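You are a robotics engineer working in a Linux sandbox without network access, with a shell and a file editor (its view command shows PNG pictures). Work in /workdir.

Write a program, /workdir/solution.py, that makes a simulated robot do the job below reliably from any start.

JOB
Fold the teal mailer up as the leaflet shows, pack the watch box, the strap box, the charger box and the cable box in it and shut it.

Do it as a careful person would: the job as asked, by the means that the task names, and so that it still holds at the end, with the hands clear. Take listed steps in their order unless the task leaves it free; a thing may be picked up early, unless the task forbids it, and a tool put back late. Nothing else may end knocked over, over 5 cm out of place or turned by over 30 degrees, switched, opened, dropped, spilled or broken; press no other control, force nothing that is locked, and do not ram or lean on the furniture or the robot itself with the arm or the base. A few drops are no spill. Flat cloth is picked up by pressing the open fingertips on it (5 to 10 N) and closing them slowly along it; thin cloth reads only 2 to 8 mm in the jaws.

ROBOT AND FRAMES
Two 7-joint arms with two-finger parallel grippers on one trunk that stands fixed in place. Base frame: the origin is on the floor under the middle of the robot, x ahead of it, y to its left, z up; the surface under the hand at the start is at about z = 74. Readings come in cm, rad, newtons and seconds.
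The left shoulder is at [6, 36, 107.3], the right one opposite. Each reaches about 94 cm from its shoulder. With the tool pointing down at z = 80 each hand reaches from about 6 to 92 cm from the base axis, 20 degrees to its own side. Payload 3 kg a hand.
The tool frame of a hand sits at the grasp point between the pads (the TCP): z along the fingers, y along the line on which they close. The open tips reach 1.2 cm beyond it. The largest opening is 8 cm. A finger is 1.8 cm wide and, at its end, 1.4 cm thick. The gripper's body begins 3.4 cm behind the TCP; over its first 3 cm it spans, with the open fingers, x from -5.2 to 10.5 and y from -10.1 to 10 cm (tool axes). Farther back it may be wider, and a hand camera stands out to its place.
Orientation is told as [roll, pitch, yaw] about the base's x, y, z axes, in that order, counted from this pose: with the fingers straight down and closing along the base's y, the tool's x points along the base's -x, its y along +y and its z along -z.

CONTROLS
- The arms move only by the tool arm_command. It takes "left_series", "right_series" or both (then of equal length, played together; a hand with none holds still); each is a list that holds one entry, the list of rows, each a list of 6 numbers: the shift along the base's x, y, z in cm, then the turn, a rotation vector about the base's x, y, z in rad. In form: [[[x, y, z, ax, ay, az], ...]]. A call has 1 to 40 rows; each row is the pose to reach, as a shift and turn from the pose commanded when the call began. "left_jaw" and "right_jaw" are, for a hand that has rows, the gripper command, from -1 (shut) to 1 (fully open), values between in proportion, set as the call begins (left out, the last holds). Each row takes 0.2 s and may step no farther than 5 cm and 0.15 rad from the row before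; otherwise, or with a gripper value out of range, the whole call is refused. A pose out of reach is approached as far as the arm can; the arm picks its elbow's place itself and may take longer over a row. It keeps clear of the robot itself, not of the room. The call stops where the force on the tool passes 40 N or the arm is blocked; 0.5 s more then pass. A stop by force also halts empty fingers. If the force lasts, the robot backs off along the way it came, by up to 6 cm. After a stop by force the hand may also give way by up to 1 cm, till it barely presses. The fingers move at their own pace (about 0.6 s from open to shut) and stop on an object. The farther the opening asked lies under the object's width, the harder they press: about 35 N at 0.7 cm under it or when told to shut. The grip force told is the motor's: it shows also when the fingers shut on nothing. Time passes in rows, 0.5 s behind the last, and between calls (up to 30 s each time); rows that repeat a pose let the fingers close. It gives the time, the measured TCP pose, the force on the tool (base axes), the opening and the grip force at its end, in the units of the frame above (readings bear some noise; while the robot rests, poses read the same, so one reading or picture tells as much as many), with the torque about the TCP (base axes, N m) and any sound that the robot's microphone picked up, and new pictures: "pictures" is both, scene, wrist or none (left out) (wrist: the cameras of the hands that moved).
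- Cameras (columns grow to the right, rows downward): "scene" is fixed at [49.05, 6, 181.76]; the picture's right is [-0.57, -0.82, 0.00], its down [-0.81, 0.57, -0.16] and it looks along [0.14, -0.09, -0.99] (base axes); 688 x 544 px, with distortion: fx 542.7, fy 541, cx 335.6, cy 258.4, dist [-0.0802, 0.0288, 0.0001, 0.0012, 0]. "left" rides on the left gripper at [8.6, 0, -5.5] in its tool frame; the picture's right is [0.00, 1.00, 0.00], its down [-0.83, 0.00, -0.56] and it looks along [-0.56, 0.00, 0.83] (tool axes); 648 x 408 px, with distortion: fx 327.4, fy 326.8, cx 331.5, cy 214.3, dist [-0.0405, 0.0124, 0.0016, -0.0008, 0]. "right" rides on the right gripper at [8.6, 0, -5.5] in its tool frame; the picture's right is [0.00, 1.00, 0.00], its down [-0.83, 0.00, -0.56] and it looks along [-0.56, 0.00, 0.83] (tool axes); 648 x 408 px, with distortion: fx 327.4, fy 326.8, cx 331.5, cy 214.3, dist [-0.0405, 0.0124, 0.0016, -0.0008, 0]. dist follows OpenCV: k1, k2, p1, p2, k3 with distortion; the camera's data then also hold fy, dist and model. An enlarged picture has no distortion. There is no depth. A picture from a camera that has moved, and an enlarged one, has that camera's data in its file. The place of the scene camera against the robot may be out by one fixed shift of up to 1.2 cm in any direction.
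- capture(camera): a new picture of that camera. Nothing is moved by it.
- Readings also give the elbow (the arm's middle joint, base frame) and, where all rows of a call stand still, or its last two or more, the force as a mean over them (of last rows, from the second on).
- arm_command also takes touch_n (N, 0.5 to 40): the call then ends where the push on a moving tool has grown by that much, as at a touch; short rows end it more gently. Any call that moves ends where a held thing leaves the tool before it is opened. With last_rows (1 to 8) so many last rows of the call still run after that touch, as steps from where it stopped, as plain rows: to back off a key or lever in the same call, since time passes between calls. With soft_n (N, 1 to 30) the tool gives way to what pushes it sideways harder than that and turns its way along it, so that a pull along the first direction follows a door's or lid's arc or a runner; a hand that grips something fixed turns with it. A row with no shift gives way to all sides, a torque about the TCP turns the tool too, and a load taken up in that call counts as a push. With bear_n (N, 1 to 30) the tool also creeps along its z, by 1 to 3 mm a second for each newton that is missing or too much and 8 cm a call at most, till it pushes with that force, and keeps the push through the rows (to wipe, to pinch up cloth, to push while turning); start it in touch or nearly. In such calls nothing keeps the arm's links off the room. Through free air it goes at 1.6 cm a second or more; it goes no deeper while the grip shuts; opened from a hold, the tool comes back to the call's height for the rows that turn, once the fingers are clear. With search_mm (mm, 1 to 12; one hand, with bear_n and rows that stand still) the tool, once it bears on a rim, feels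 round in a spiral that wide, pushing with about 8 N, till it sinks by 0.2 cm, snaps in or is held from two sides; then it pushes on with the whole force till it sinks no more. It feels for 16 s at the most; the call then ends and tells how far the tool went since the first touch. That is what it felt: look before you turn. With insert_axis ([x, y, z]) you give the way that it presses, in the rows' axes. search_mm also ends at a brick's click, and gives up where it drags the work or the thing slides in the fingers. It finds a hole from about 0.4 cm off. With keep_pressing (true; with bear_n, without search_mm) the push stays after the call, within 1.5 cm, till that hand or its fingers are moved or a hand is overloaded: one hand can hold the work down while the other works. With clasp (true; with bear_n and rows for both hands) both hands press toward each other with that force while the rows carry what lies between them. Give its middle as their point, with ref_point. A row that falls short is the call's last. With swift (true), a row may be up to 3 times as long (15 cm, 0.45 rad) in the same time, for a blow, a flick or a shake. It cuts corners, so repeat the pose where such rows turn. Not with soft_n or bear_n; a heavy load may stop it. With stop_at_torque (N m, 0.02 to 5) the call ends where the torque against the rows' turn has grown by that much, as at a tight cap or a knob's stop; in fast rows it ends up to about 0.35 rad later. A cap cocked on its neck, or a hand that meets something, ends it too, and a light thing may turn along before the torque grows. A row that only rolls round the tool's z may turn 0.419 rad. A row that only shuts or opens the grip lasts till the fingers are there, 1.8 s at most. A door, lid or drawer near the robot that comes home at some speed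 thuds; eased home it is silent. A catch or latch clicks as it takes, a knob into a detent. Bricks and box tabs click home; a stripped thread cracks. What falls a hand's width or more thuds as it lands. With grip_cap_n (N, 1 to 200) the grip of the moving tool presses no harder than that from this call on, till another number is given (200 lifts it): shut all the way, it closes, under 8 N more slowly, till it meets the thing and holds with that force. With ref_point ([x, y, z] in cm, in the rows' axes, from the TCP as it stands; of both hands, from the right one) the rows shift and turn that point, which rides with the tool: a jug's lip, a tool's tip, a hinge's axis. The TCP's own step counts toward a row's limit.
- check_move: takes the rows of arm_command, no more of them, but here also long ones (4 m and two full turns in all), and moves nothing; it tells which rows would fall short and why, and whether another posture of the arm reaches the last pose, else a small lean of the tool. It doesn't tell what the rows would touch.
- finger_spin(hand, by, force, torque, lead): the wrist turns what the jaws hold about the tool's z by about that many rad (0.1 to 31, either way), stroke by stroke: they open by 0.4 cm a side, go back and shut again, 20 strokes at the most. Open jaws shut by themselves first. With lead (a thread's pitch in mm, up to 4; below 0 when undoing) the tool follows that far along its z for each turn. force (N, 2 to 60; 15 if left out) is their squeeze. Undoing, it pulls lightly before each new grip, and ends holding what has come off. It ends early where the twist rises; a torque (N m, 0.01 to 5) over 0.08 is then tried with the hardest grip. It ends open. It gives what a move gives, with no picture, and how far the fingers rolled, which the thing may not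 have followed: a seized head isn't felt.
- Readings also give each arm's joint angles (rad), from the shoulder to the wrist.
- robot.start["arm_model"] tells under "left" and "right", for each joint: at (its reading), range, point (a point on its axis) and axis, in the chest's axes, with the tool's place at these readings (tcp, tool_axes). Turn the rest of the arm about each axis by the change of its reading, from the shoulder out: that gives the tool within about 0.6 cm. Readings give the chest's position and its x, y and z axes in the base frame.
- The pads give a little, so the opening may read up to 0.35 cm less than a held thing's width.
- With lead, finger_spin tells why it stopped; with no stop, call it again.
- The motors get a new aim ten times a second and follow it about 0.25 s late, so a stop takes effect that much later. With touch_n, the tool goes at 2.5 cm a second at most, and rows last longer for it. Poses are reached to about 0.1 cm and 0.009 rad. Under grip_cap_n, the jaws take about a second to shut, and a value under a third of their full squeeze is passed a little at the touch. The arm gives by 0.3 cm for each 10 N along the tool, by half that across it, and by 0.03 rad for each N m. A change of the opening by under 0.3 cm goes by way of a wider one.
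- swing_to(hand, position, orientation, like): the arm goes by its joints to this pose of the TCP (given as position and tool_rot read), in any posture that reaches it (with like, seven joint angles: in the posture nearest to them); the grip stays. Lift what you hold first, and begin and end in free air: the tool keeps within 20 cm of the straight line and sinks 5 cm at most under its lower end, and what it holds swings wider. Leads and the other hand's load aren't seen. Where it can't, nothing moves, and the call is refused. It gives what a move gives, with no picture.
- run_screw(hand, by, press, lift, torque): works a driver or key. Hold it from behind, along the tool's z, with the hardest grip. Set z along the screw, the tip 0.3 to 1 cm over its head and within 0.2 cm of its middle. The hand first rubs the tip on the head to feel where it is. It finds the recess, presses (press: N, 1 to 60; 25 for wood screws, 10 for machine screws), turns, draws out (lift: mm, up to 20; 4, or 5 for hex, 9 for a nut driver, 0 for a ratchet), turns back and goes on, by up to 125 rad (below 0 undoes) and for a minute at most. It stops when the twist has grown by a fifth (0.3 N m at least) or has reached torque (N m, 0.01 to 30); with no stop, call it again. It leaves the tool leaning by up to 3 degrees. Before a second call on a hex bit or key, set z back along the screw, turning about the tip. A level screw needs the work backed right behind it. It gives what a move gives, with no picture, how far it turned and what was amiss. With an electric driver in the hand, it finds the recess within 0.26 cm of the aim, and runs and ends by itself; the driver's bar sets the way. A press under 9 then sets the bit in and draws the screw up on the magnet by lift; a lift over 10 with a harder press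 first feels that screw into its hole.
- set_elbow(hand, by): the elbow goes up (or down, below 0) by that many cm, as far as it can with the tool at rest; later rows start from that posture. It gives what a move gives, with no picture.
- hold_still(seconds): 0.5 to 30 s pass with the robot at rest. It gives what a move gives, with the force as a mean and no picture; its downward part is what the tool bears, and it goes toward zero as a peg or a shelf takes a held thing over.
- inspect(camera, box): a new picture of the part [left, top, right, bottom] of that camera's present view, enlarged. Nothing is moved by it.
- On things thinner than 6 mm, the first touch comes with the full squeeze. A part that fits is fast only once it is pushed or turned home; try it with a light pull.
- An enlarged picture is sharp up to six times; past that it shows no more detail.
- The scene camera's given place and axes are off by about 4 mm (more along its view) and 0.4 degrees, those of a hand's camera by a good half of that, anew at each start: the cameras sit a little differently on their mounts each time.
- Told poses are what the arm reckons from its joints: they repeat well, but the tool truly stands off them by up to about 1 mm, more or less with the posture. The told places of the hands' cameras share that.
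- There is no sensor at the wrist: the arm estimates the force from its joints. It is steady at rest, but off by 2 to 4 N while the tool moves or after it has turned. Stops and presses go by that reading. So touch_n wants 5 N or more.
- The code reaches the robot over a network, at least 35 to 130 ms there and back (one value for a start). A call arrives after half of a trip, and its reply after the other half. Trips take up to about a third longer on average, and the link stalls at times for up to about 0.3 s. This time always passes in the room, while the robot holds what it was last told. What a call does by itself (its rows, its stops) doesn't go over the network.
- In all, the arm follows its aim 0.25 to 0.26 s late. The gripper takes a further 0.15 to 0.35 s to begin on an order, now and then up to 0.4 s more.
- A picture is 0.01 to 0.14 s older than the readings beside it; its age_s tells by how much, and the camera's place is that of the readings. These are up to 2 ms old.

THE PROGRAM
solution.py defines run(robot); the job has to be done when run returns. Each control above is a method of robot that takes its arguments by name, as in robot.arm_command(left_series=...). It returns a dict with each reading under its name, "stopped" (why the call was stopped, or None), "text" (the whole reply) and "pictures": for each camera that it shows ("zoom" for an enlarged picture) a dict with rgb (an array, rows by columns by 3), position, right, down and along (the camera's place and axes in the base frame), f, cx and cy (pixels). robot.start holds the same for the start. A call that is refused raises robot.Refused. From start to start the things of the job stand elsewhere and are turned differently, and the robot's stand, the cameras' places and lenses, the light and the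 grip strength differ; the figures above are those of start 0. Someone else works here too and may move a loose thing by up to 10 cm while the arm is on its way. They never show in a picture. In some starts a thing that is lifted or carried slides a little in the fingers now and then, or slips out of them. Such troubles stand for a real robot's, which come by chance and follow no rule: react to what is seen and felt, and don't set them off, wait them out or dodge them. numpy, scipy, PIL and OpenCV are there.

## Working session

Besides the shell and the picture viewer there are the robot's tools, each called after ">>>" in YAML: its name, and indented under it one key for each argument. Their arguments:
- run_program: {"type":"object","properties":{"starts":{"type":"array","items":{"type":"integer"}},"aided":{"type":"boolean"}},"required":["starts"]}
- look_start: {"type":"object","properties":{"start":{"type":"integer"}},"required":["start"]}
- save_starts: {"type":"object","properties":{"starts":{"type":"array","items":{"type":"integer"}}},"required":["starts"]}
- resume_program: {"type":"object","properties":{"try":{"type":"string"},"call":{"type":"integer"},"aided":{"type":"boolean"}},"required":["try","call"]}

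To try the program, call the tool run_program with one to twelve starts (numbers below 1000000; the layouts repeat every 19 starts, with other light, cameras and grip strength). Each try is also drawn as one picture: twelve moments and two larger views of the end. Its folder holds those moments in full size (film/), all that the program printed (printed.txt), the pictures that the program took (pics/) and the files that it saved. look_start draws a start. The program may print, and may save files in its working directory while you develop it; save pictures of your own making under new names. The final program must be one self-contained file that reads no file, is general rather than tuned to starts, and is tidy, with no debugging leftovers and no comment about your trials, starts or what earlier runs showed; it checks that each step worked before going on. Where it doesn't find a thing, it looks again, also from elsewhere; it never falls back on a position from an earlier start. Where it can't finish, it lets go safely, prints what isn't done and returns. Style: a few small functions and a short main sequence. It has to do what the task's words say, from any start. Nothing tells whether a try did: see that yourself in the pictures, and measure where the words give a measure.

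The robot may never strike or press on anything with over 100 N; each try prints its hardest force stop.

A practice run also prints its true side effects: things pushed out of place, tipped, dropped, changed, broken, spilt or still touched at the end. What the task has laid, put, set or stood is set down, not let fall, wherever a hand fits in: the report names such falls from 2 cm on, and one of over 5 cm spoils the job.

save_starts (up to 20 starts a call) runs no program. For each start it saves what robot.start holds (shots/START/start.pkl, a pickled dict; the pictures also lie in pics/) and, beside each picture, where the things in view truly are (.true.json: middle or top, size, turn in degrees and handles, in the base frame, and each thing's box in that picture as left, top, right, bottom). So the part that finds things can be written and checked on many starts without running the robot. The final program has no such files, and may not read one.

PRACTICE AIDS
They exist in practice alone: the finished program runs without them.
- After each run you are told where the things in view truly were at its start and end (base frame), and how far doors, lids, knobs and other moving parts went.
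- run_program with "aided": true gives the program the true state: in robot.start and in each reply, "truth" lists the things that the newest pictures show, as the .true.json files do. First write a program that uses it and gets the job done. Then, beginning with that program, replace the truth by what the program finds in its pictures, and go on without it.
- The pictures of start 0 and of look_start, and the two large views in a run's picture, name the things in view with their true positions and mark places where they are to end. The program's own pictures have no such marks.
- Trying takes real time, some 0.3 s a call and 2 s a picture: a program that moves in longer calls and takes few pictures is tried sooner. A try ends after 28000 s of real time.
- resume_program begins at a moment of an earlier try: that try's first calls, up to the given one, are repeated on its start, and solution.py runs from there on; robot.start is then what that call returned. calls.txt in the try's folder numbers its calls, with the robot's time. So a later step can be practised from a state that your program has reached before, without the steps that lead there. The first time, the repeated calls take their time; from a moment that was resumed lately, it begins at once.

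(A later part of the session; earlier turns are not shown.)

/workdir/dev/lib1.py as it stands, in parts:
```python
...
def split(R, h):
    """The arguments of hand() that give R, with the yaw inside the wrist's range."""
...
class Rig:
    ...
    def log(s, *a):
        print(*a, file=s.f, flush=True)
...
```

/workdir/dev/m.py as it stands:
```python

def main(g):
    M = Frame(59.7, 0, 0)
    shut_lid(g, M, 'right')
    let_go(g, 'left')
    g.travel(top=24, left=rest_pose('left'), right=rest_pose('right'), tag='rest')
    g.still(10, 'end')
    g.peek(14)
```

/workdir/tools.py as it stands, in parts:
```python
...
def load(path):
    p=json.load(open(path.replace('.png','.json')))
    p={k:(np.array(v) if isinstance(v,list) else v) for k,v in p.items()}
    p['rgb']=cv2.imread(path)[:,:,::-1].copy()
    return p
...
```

```bash
cd /workdir
cat > dev/c1.py <<'EOF'
"""Folds a roll-end mailer, packs four small boxes in it and shuts it.

Lengths are in cm and angles in degrees. The mailer's frame lies on the table under the
middle of its base, with x toward the lid and y to the left.
"""
import re

import cv2
import numpy as np
from scipy import ndimage
from scipy.optimize import least_squares
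from scipy.spatial.transform import Rotation as Rot

A = np.array
X, Y, Z = np.eye(3)
DOWN = np.diag([-1., 1., -1.])
SIDE = {'left': 1, 'right': -1}
OTHER = {'left': 'right', 'right': 'left'}
TABLE, TIP = 74., 1.22
HX, HY, WALL, CARD, MID = 5.65, 9.3, 5.8, .28, .14
BOXES = {'watch box': (10, 4.8, 1.8), 'strap box': (10, 2.8, 1.6),
         'charger box': (4.6, 4.6, 1.8), 'cable box': (4.6, 3.4, 1.6)}


class Trouble(Exception):
    """A step that did not go as planned."""


# ---------------------------------------------------------------- geometry

def sind(a):
    return np.sin(np.radians(a))


def cosd(a):
    return np.cos(np.radians(a))


def wrap(a, period=360):
    return (a + period / 2) % period - period / 2


def arc(a, b, n=6):
    return np.linspace(a, b, n)


def turn(axis, angle):
    return cv2.Rodrigues(np.radians(angle) * A(axis, float) / (np.linalg.norm(axis) or 1))[0]


def hand(yaw=0, x=0, y=0):
    """The tool turned by yaw, its wrist then leaning by x and y degrees toward +x and +y."""
    return turn([-y, x, 0], np.hypot(x, y)) @ turn(Z, yaw) @ DOWN


class Frame:
    """A place and a turn on the table."""

    def __init__(self, x, y, yaw):
        self.values = A([x, y, yaw], float)
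        self.origin, self.yaw, self.R = A([x, y, TABLE]), yaw, turn(Z, yaw)

    def point(self, p):
        return self.origin + A(p, float) @ self.R.T

    def local(self, p):
        return (p - self.origin) @ self.R

    def pose(self, p, R, tool_point=(0, 0, 0)):
        """The tool's pose that brings tool_point to p, with the tool's axes R."""
        return self.point(A(p, float) - R @ A(tool_point, float)), self.R @ R


def dotted(corners):
    """A closed outline as a row of points."""
    corners = A(corners, float)
    return np.vstack([np.linspace(a, b, int(np.linalg.norm(b - a) / .6) + 1, endpoint=False)
                      for a, b in zip(corners, np.roll(corners, -1, 0))])


def die_cut():
    """Each panel's parent, the way it leads from its crease, and its outline, which begins on the crease."""
    def both(half):
        return half + [(x, -y) for x, y in half[::-1]]

    def across(half, s):
        return [(x, s * y) for y, x in both(half)]

    panels = {'base': (None, X, both([(-HX, HY), (HX, HY)])),
              'front': ('base', -X, both([(-HX, 9), (-11.45, 9), (-11.45, 1.1), (-10.5, .55)])),
              'back': ('base', X, both([(HX, 9), (11.45, 9)])),
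              'lid': ('back', X, both([(11.45, 8.2), (22.35, 8.2)])),
              'flap': ('lid', X, both([(22.35, 7.73), (25.6, 7.73), (26.95, 7.1), (27.58, 5.7)]))}
    ear = [(5.95, 9), (11.25, 9), (11.05, 11.8), (9.65, 14.22), (5.95, 14.22)]
    wing = [(11.7, 8.2), (12.6, 10.1), (14.2, 11.8), (16.3, 13.08), (20.05, 13.08), (21.7, 8.2)]
    for h, s in SIDE.items():
        panels[h + ' front ear'] = 'front', s * Y, [(-x, s * y) for x, y in ear]
        panels[h + ' back ear'] = 'back', s * Y, [(x, s * y) for x, y in ear]
        panels[h + ' wing'] = 'lid', s * Y, [(x, s * y) for x, y in wing]
        panels[h + ' wall'] = 'base', s * Y, across([(HY, 5.78), (15.1, 5.78)], s)
        panels[h + ' rim'] = h + ' wall', s * Y, across([(15.1, 5.35), (15.8, 5.35)], s)
        panels[h + ' lining'] = h + ' rim', s * Y, across([(15.8, 5.35), (21.38, 5.08)], s)
    return {name: (parent, np.cross(way, Z), dotted([(x, y, MID) for x, y in corners]))
            for name, (parent, way, corners) in panels.items()}


PANELS = die_cut()


def mailer_faces(folds, eye):
    """The outline of each panel's face that is turned toward the eye."""
    tilt = turn(Y, folds.get('tilt', 0))
    moves, faces = {None: (tilt, HX * (X - tilt @ X))}, []
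    for name, (parent, axis, rim) in PANELS.items():
        (R, t), S = moves[parent], turn(axis, folds.get(name, 0) + (name == 'back') * folds.get('tilt', 0))
        R, t = moves[name] = R @ S, t + R @ (rim[0] - S @ rim[0])
        face = rim @ R.T + t
        faces.append(face + MID * R[:, 2] * np.sign((eye - face[0]) @ R[:, 2]))
    return faces


def box_faces(size, floor=0):
    """The outlines of a box's top and sides."""
    top = A([(1, 1, 2), (1, -1, 2), (-1, -1, 2), (-1, 1, 2)]) * size / 2 + floor * Z
    foot = top - size[2] * Z
    return [dotted(top)] + [dotted([top[i - 1], top[i], foot[i], foot[i - 1]]) for i in range(4)]


# ---------------------------------------------------------------- vision

SCALE, CORNER = 6, A([28., -66.])
GRID = np.stack([*(np.indices((84 * SCALE, 132 * SCALE)) / SCALE + CORNER[:, None, None]),
                 np.full((84 * SCALE, 132 * SCALE), TABLE)], -1)


def cell(points):
    """Row and column in the map of the table."""
    return (points[..., :2] - CORNER) * SCALE


def paint(outlines):
    mask = np.zeros(GRID.shape[:2], np.uint8)
    for points in outlines:
        cv2.fillPoly(mask, [np.int32(cell(points)[:, ::-1].clip(-2000, 2000) * 16)], 1, shift=4)
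    return mask > 0


def morph(mask, how, size):
    disc = cv2.getStructuringElement(cv2.MORPH_ELLIPSE, (int(size * SCALE) | 1,) * 2)
    return cv2.morphologyEx(np.uint8(mask), how, disc) > 0


def depth_in(mask):
    """How far each cell lies inside the mask."""
    return np.maximum(cv2.distanceTransform(np.uint8(mask), cv2.DIST_L2, 5) - .5, 0) / SCALE


def blobs(mask, least, most):
    """The places that make up each patch of a fitting area."""
    count, labels, stats, _ = cv2.connectedComponentsWithStats(np.uint8(mask))
    return [GRID[labels == i] for i in range(1, count) if least < stats[i, cv2.CC_STAT_AREA] / SCALE ** 2 < most]


class View:
    """A hand camera's picture, laid out as a map of the table and sorted by colour against the wood."""

    def __init__(self, h, picture, fingertips):
        self.h, self.eye, self.picture = h, A(picture['position']), picture
        self.axes = A([picture['right'], picture['down'], picture['along']]).T
        column, row, ahead = self.pixels(GRID)
        height, width = picture['rgb'].shape[:2]
        last_row = min(height - 2, self.pixels(fingertips)[1] - 6)
        self.seen = ahead & (column > 1) & (column < width - 2) & (row > 1) & (row < last_row)
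        rgb = cv2.remap(cv2.GaussianBlur(np.float32(picture['rgb']), (0, 0), .7), column, row, cv2.INTER_LINEAR)
        r, g, b = np.log(rgb + 4).transpose(2, 0, 1)
        shades = A([r - g, b - g, g])
        wood = self.seen & (r - g > .05) & (r - g < .4) & (b - g < -.15)
        wood &= g >= np.median(g[wood])
        self.red, self.blue, self.light = shades - np.median(shades[:, wood], 1)[:, None, None]
        self.masks = {}

    def pixels(self, points):
        p, d = self.picture, (points - self.eye) @ self.axes
        x, y = (np.clip(d[..., i] / np.maximum(d[..., 2], 1), -2, 2) for i in (0, 1))
        k1, k2, p1, p2, k3 = p.get('dist', np.zeros(5))
        r2 = x * x + y * y
        gain = 1 + k1 * r2 + k2 * r2 ** 2 + k3 * r2 ** 3
        x, y = x * gain + 2 * p1 * x * y + p2 * (r2 + 2 * x * x), y * gain + p1 * (r2 + 2 * y * y) + 2 * p2 * x * y
        return np.float32(p['cx'] + p['f'] * x), np.float32(p['cy'] + p.get('fy', p['f']) * y), d[..., 2] > 1

    def shadow(self, points, values):
        """Where the points show on the map, given the errors of the camera's mount."""
        mount = A([values.get((self.h, i), 0) for i in range(6)])
        rays = ((points - self.eye) @ self.axes - mount[:3]) @ turn(mount[3:], np.linalg.norm(mount[3:])) @ self.axes.T
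        return self.eye + rays * (TABLE - self.eye[2]) / np.minimum(rays[:, 2:], -1)

    def sort(self, name):
        """The cells that show the thing, and those that surely do not."""
        if name not in self.masks:
            red, blue, light = self.red, self.blue, self.light
            grey = (abs(red + .17) < .17) & (blue > .15)
            thing = {'mailer': (red < -.36) & (blue < .6), 'cable box': (red < -.3) & (blue > .55),
                     'strap box': red > .25, 'watch box': (light < -.9) & (blue > .12),
                     'charger box': grey & (light > -.15)}[name] & self.seen
            thing = morph(morph(thing, cv2.MORPH_OPEN, .5), cv2.MORPH_CLOSE, .8 if name == 'mailer' else 1.5)
            unsure = morph(grey & ~thing, cv2.MORPH_OPEN, .5)
            self.masks[name] = thing, self.seen & ~thing & ~unsure
        return self.masks[name]


def outlines(view, name, values):
    """The thing's faces as the view would show them."""
    M = Frame(values['x'], values['y'], values['yaw'])
    faces = mailer_faces(values, M.local(view.eye)) if name == 'mailer' else box_faces(BOXES[name], values['floor'])
    return np.split(view.shadow(M.point(np.vstack(faces)), values), np.cumsum([len(f) for f in faces])[:-1])


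def agreement(views, name, values):
    """The area in which the thing would lie on its colour, less that in which it would not."""
    pairs = [(paint(outlines(v, name, values)), *v.sort(name)) for v in views]
    return sum((model & thing).sum() - (model & rest).sum() for model, thing, rest in pairs) / SCALE ** 2


def fit(views, name, values, free):
    """Fits the values named in free (each with its spread) to the thing's edges.

    Returns all values and the share of the edges in view that miss the picture's.
    """
    fields = [depth_in(v.sort(name)[1]) - depth_in(v.sort(name)[0]) for v in views]
    start, spread = A([values.get(k, 0.) for k in free]), A(list(free.values()))

    def moved(steps):
        return {**values, **dict(zip(free, start + steps * spread))}

    def misses(steps):
        return np.concatenate([ndimage.map_coordinates(field, cell(np.vstack(outlines(v, name, moved(steps)))[rim]).T, order=1)
                               for v, field, rim in zip(views, fields, rims)])

    steps = np.zeros(len(free))
    for tolerance in (1, .3, .12):
        rims = []
        for v in views:
            faces = outlines(v, name, moved(steps))
            inside = depth_in(morph(paint(faces), cv2.MORPH_CLOSE, .8 if name == 'mailer' else 0))
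            rims.append(ndimage.map_coordinates(inside + ~v.seen, cell(np.vstack(faces)).T, order=1, cval=1) < .2)
        steps = least_squares(lambda s: np.r_[misses(s), .2 * s], steps, loss='cauchy', f_scale=tolerance, max_nfev=12,
                              jac=lambda s: slopes(lambda t: np.r_[misses(t), .2 * t], s)).x
    off = abs(misses(steps))
    return moved(steps), (off > .45).sum() / max((off > 0).sum(), 1) if (off > 0).sum() > 15 else 1


def slopes(f, at, step=.02):
    here = f(at)
    return A([(f(at + d) - here) / step for d in step * np.eye(len(at))]).T
EOF
cat > /tmp/v1.py <<'EOF'
import sys,time,pickle,json,glob; sys.path.insert(0,'/workdir/dev')
from c1 import *
def views(i):
    d=pickle.load(open(f'/workdir/shots/{i}/start.pkl','rb')); T={}
    for f in glob.glob(f'/workdir/shots/{i}/pics/*.true.json'): T.update({t['name']:t for t in json.load(open(f))['things']})
    V=[]
    for h in SIDE:
        R=Rot.from_euler('xyz',d[h+'_tool_rot']).as_matrix()@DOWN
        V.append(View(h,d['pictures'][h],A(d[h+'_position'])+R@[.9,0,TIP]))
    return V,T
if __name__=='__main__':
  res=[]
  for i in list(range(19))+list(range(100,120)):
    t0=time.time(); V,T=views(i); t1=time.time(); t=T['teal mailer']
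    val=dict(x=t['centre'][0]+1.5,y=t['centre'][1]-1,yaw=t['yaw']+94)
    free=dict(x=5,y=5,yaw=10,**{}); free.update({(h,k):.25 for h in SIDE for k in range(6)})
    v,m=fit(V,'mailer',val,free)
    s=f"{i} {t1-t0:.1f} {time.time()-t1:.1f}s d=({v['x']-t['centre'][0]:.2f},{v['y']-t['centre'][1]:.2f},{wrap(v['yaw']-t['yaw']-90):.1f}) m={m:.2f} "
    for w in V:
        o=np.vstack(outlines(w,'mailer',v)); f=depth_in(w.sort('mailer')[1])-depth_in(w.sort('mailer')[0])
        r=ndimage.map_coordinates(f,cell(o).T,order=1); res.append(np.where(r==0,np.nan,r))
    for n in BOXES:
        if n in T:
            b=T[n]; q,m=fit(V,n,dict(v,x=b['centre'][0]+.6,y=b['centre'][1]-.5,yaw=b['yaw']+6,floor=0),dict(x=3,y=3,yaw=15))
            s+=f"| {n[:2]} {q['x']-b['centre'][0]:.2f},{q['y']-b['centre'][1]:.2f},{wrap(q['yaw']-b['yaw']):.0f} m{m:.1f} "
    print(s)
  np.save('/tmp/res.npy',np.nanmedian(A(res),0))
EOF
python3 /tmp/v1.py 2>&1 | grep -v Warn
```

```text
0 0.1 0.2s d=(0.06,0.12,0.1) m=0.00 | wa -0.17,-0.10,-0 m0.3 | st -0.02,0.09,0 m0.0 | ch 0.60,-0.50,6 m1.0 | ca 0.12,0.15,1 m0.0 
1 0.1 0.2s d=(0.12,0.34,0.3) m=0.00 | wa 0.10,0.35,1 m0.0 | st 0.30,0.43,0 m0.0 | ch 0.31,0.35,0 m0.2 | ca 0.30,0.45,1 m0.0 
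2 0.0 0.2s d=(0.16,0.24,0.8) m=0.00 | wa -0.55,0.38,1 m0.4 | st -0.18,0.09,0 m0.0 | ch 1.99,-0.36,5 m0.0 | ca 0.36,0.22,-1 m0.0 
3 0.0 0.2s d=(0.27,0.12,-0.4) m=0.00 | wa 0.14,0.04,-1 m0.0 | st 0.30,0.19,0 m0.0 | ch 0.49,0.07,-0 m0.3 | ca 0.60,-0.21,1 m0.0 
4 0.0 0.2s d=(0.29,-0.05,0.4) m=0.00 | wa 0.34,-0.17,0 m0.0 | st 0.28,-0.13,-1 m0.0 | ch 0.36,-0.10,1 m0.0 | ca 0.24,-0.03,-2 m0.0 
5 0.0 0.2s d=(-0.22,0.25,0.1) m=0.00 | wa -0.45,0.22,0 m0.2 | st -0.03,0.35,0 m0.0 | ch -0.16,0.17,-1 m0.2 | ca -0.17,0.11,2 m0.0 
6 0.0 0.2s d=(0.01,0.08,0.1) m=0.00 | wa 0.09,0.09,-0 m0.1 | st 0.03,0.19,-0 m0.0 | ch 0.15,0.04,1 m0.1 | ca -0.04,0.18,-0 m0.0 
7 0.0 0.2s d=(0.22,0.10,0.1) m=0.00 | wa -0.10,-0.05,1 m0.4 | st 0.27,0.13,-1 m0.0 | ch 0.36,0.06,-1 m0.1 | ca 0.36,0.07,1 m0.0 
8 0.0 0.2s d=(0.19,-0.13,-0.0) m=0.00 | wa 0.07,-0.29,-1 m0.3 | st 0.22,-0.11,0 m0.0 | ch 0.33,-0.28,-0 m0.2 | ca 0.40,-0.18,0 m0.0 
9 0.1 0.2s d=(0.24,0.20,0.1) m=0.00 | wa 0.03,-0.03,1 m0.3 | st 0.25,0.17,-1 m0.0 | ch 0.54,0.29,1 m0.1 | ca 0.51,0.15,1 m0.0 
10 0.0 0.2s d=(0.01,-0.08,-0.4) m=0.00 | wa -0.46,-0.13,-0 m0.4 | st 0.11,-0.05,-0 m0.0 | ch 0.10,-0.30,-1 m0.0 | ca -0.10,-0.13,0 m0.0 
11 0.0 0.2s d=(-0.07,0.04,0.4) m=0.00 | wa -0.24,-0.05,-0 m0.0 | st 0.01,0.09,1 m0.0 | ch 0.05,0.07,0 m0.2 | ca 0.05,0.21,-1 m0.0 
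12 0.0 0.2s d=(0.24,0.34,0.7) m=0.00 | wa -0.04,0.11,-1 m0.1 | st 0.09,0.36,0 m0.0 | ch 1.78,0.58,-1 m0.4 | ca 0.27,0.21,3 m0.0 
13 0.0 0.2s d=(0.20,0.12,0.1) m=0.00 | wa 0.06,-0.11,0 m0.3 | st 0.26,0.21,0 m0.0 | ch 0.77,-0.36,-1 m0.1 | ca 0.35,0.14,5 m0.0 
14 0.0 0.3s d=(0.21,0.29,0.2) m=0.00 | wa -0.06,-0.03,-1 m0.3 | st 0.16,0.31,0 m0.0 | ch 0.38,0.14,-1 m0.0 | ca 0.51,0.29,1 m0.0 
15 0.0 0.2s d=(0.13,0.19,-0.5) m=0.00 | wa 0.49,0.34,0 m0.2 | st 0.60,-0.50,6 m1.0 | ch 0.29,0.32,-1 m0.0 | ca 0.31,0.38,-2 m0.0 
16 0.0 0.1s d=(0.27,0.20,-0.1) m=0.00 | wa 0.20,0.07,1 m0.0 | st 0.60,-0.50,6 m1.0 | ch 0.36,0.18,-1 m0.0 | ca 0.31,0.28,-5 m0.0 
17 0.0 0.2s d=(0.20,0.20,0.4) m=0.00 | wa 0.30,0.27,1 m0.3 | st 0.33,0.23,0 m0.0 | ch 0.29,0.28,-0 m0.2 | ca 0.48,0.24,5 m0.0 
18 0.0 0.2s d=(0.04,-0.10,0.7) m=0.00 | wa -0.10,-0.16,-0 m0.0 | st -0.06,-0.03,-0 m0.0 | ch 0.25,-0.13,0 m0.3 | ca 0.48,0.00,-1 m0.0 
100 0.0 0.2s d=(0.20,0.24,0.3) m=0.00 | wa -0.23,0.06,-0 m0.2 | st 0.09,0.34,-2 m0.0 | ch 0.41,0.23,-1 m0.2 | ca 0.31,0.24,-1 m0.0 
101 0.0 0.2s d=(0.00,0.04,0.1) m=0.00 | wa -0.05,-0.01,2 m0.2 | st 0.10,0.13,-0 m0.0 | ch 1.41,-0.56,-11 m1.0 | ca 0.04,0.08,-2 m0.0 
102 0.0 0.3s d=(-0.14,0.08,0.2) m=0.00 | wa -0.54,-0.05,1 m0.4 | st -0.19,0.13,-1 m0.0 | ch 0.12,-0.19,-0 m0.0 | ca 0.20,-0.05,4 m0.0 
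103 0.1 0.2s d=(0.12,0.13,-0.1) m=0.00 | wa 0.01,-0.03,-1 m0.3 | st 0.16,0.10,0 m0.0 | ch 0.30,-0.02,0 m0.0 | ca 0.28,0.12,2 m0.0 
104 0.0 0.3s d=(0.12,-0.08,-0.2) m=0.00 | wa 0.14,-0.12,-0 m0.0 | st 0.30,-0.06,-0 m0.0 | ch 0.60,-0.50,6 m1.0 | ca 0.38,-0.14,3 m0.0 
105 0.0 0.2s d=(0.06,0.22,-0.4) m=0.00 | wa 0.58,1.24,0 m0.5 | st 0.12,0.36,-1 m0.0 | ch 0.01,0.04,-2 m0.0 | ca 0.00,0.23,-1 m0.0 
106 0.0 0.4s d=(-0.23,0.23,0.4) m=0.00 | wa -1.92,0.46,21 m0.4 | st -0.21,0.27,0 m0.0 | ch -0.12,0.24,-0 m0.0 | ca 0.60,-0.50,6 m1.0 
107 0.1 0.2s d=(0.23,0.12,0.6) m=0.00 | wa -0.07,-0.00,-0 m0.3 | st 0.20,0.15,-0 m0.0 | ch 0.44,0.09,-1 m0.1 | ca 0.22,-0.13,2 m0.0 
108 0.0 0.2s d=(0.06,0.13,0.1) m=0.00 | wa -0.14,0.00,-1 m0.3 | st 0.07,0.10,0 m0.0 | ch 0.84,-0.57,0 m0.1 | ca 0.50,0.16,2 m1.0 
109 0.0 0.2s d=(0.07,0.35,0.0) m=0.00 | wa -0.22,0.17,0 m0.4 | st 0.16,0.34,-1 m0.0 | ch 0.27,0.34,0 m0.0 | ca 0.36,0.31,3 m0.0 
110 0.0 0.3s d=(-0.17,0.43,-0.3) m=0.00 | wa -0.40,0.16,0 m0.3 | st 0.12,0.59,-1 m0.1 | ch -0.02,0.29,0 m0.2 | ca 0.25,0.57,11 m1.0 
111 0.0 0.2s d=(0.08,0.12,-0.0) m=0.00 | wa -0.16,-0.10,1 m0.3 | st 0.06,0.08,-0 m0.0 | ch 0.28,0.15,0 m0.2 | ca 0.21,0.23,-3 m0.0 
112 0.0 0.2s d=(0.05,-0.08,0.7) m=0.00 | wa 0.06,-0.15,3 m0.3 | st 0.05,-0.20,0 m0.0 | ch 0.23,-0.11,2 m0.1 | ca 0.48,-0.18,4 m0.0 
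113 0.0 0.2s d=(0.15,-0.07,0.5) m=0.00 | wa 0.01,-0.21,-1 m0.2 | st 0.25,-0.04,-1 m0.0 | ch 0.37,-0.01,1 m0.0 | ca 0.17,0.05,1 m0.0 
114 0.0 0.2s d=(-0.14,0.11,0.0) m=0.00 | wa -0.35,-0.03,-0 m0.4 | st -0.13,0.15,-0 m0.0 | ch 0.73,-0.33,-1 m0.1 | ca -0.13,0.21,1 m0.0 
115 0.0 0.2s d=(0.22,0.07,0.5) m=0.00 | wa -0.27,0.27,0 m0.0 | st 0.22,0.31,0 m0.0 | ch 0.50,0.07,1 m0.3 | ca 0.43,0.16,2 m0.0 
116 0.0 0.2s d=(-0.07,0.31,0.4) m=0.00 | wa -0.37,0.28,1 m0.3 | st 0.07,0.10,1 m0.0 | ch 1.59,-0.06,-1 m0.1 | ca 0.34,0.40,2 m0.0 
117 0.0 0.3s d=(1.10,0.46,-0.0) m=0.00 | wa 0.76,0.27,1 m0.0 | st 0.86,0.51,1 m0.0 | ch 0.60,-0.50,6 m1.0 | ca 0.60,-0.50,6 m1.0 
118 0.0 0.2s d=(0.13,-0.15,0.5) m=0.00 | wa -0.04,-0.28,-0 m0.2 | st 0.08,-0.16,-1 m0.0 | ch 0.60,-0.50,6 m1.0 | ca 0.25,-0.17,-2 m0.0 
119 0.0 0.3s d=(0.46,0.23,0.5) m=0.00 | wa 0.15,0.23,2 m0.2 | st 0.36,0.32,-0 m0.0 | ch 0.79,0.19,1 m0.3 | ca 0.75,0.05,-2 m0.0 
```

```bash
cd /workdir; cat > /tmp/v2.py <<'EOF'
import sys; sys.path.insert(0,'/tmp')
from v1 import *
r=np.load('/tmp/res.npy'); k=0
for n,(p,ax,rim) in PANELS.items():
    q=r[k:k+len(rim)]; k+=len(rim)
    if n.startswith('right'): continue
    print(n,' '.join(f'({x:.1f},{y:.1f}){e:+.2f}' for (x,y,_),e in zip(rim,q) if .1<abs(e)<.5 and y>=0 and (n in('flap','front') or 'wing' in n or 'ear' in n or 'lin' in n)))
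ims=[]
for i,h,n in [(0,0,'watch box'),(102,0,'watch box'),(105,0,'watch box'),(10,0,'watch box'),(106,0,'watch box'),(2,1,'charger box'),(12,1,'charger box'),(108,1,'charger box'),(116,1,'charger box'),(104,1,'charger box'),(118,1,'charger box'),(110,1,'cable box'),(108,1,'cable box'),(13,1,'cable box'),(112,1,'cable box'),(110,0,'strap box')]:
    V,T=views(i); w=V[h]; c=np.int32(cell(A(T[n]['centre']))); col,row,_=w.pixels(GRID)
    rgb=cv2.remap(w.picture['rgb'],col,row,1)[:,:,::-1]; th,rest=w.sort(n)
    m=np.uint8(np.dstack([th*255,th*255,rest*120+th*255]))
    sl=np.s_[c[0]-50:c[0]+50,c[1]-50:c[1]+50]
    im=cv2.resize(np.hstack([rgb[sl],m[sl]]),None,fx=2,fy=2,interpolation=0); cv2.putText(im,f'{i}',(4,20),0,.7,(0,255,255),2); ims.append(im)
cv2.imwrite('/workdir/view/a.png',np.vstack([np.hstack(ims[i:i+4]) for i in range(0,16,4)]))
EOF
python3 /tmp/v2.py
```

```text
base 
front (-10.9,9.0)-0.42 (-11.4,1.1)+0.13
back 
lid 
flap (22.4,7.7)-0.21
left front ear 
left back ear (11.2,9.0)-0.16 (9.7,14.2)+0.10 (6.0,13.6)-0.50
left wing (11.9,8.7)-0.40 (12.1,9.1)-0.19 (12.4,9.6)-0.16 (13.0,10.5)-0.12 (20.1,13.1)+0.15 (21.7,8.2)-0.19
left wall 
left rim 
left lining (5.1,21.4)+0.21 (2.7,21.4)-0.12 (2.1,21.4)-0.11 (-2.1,21.4)-0.12 (-2.7,21.4)-0.10 (-3.9,21.4)-0.12 (-5.1,21.4)+0.19
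```

View /workdir/view/a.png

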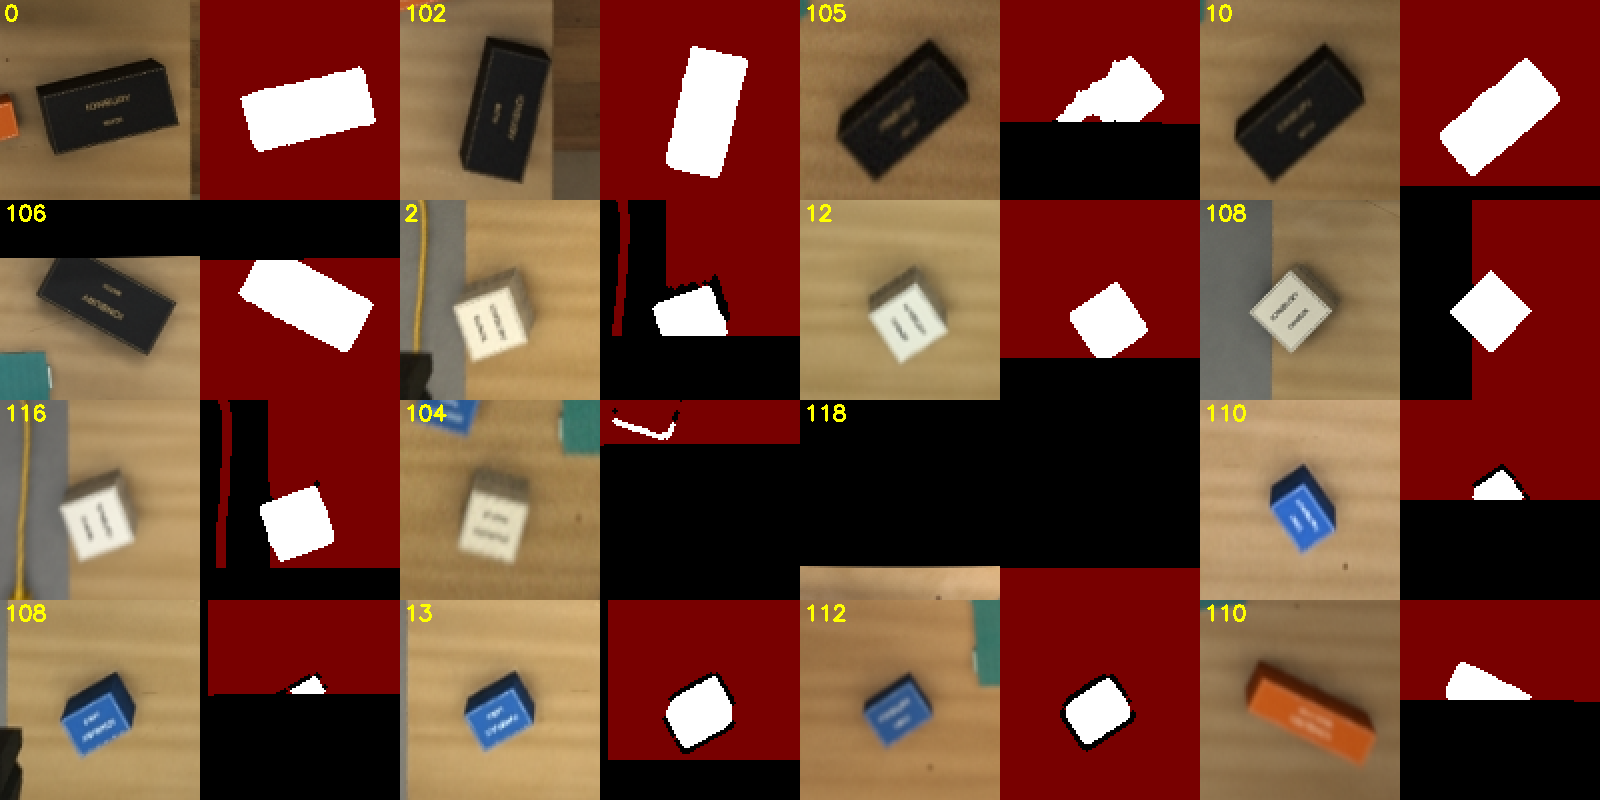

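```bash
cd /workdir; ls; ls dev; cat mk.sh
```

```text
__pycache__
dev
lg.sh
mk.sh
mont.py
pics
runs
shots
solution.py
start0
tools.py
view
c1.py
e1.py
e2.py
earopt.py
geo.py
handpic.py
kin.py
lay.py
lib0.py
lib1.py
m.py
st.py
st_046.py
st_051.py
cd /workdir; cat dev/lib1.py dev/st.py dev/m.py > solution.py; python3 -m py_compile solution.py
```

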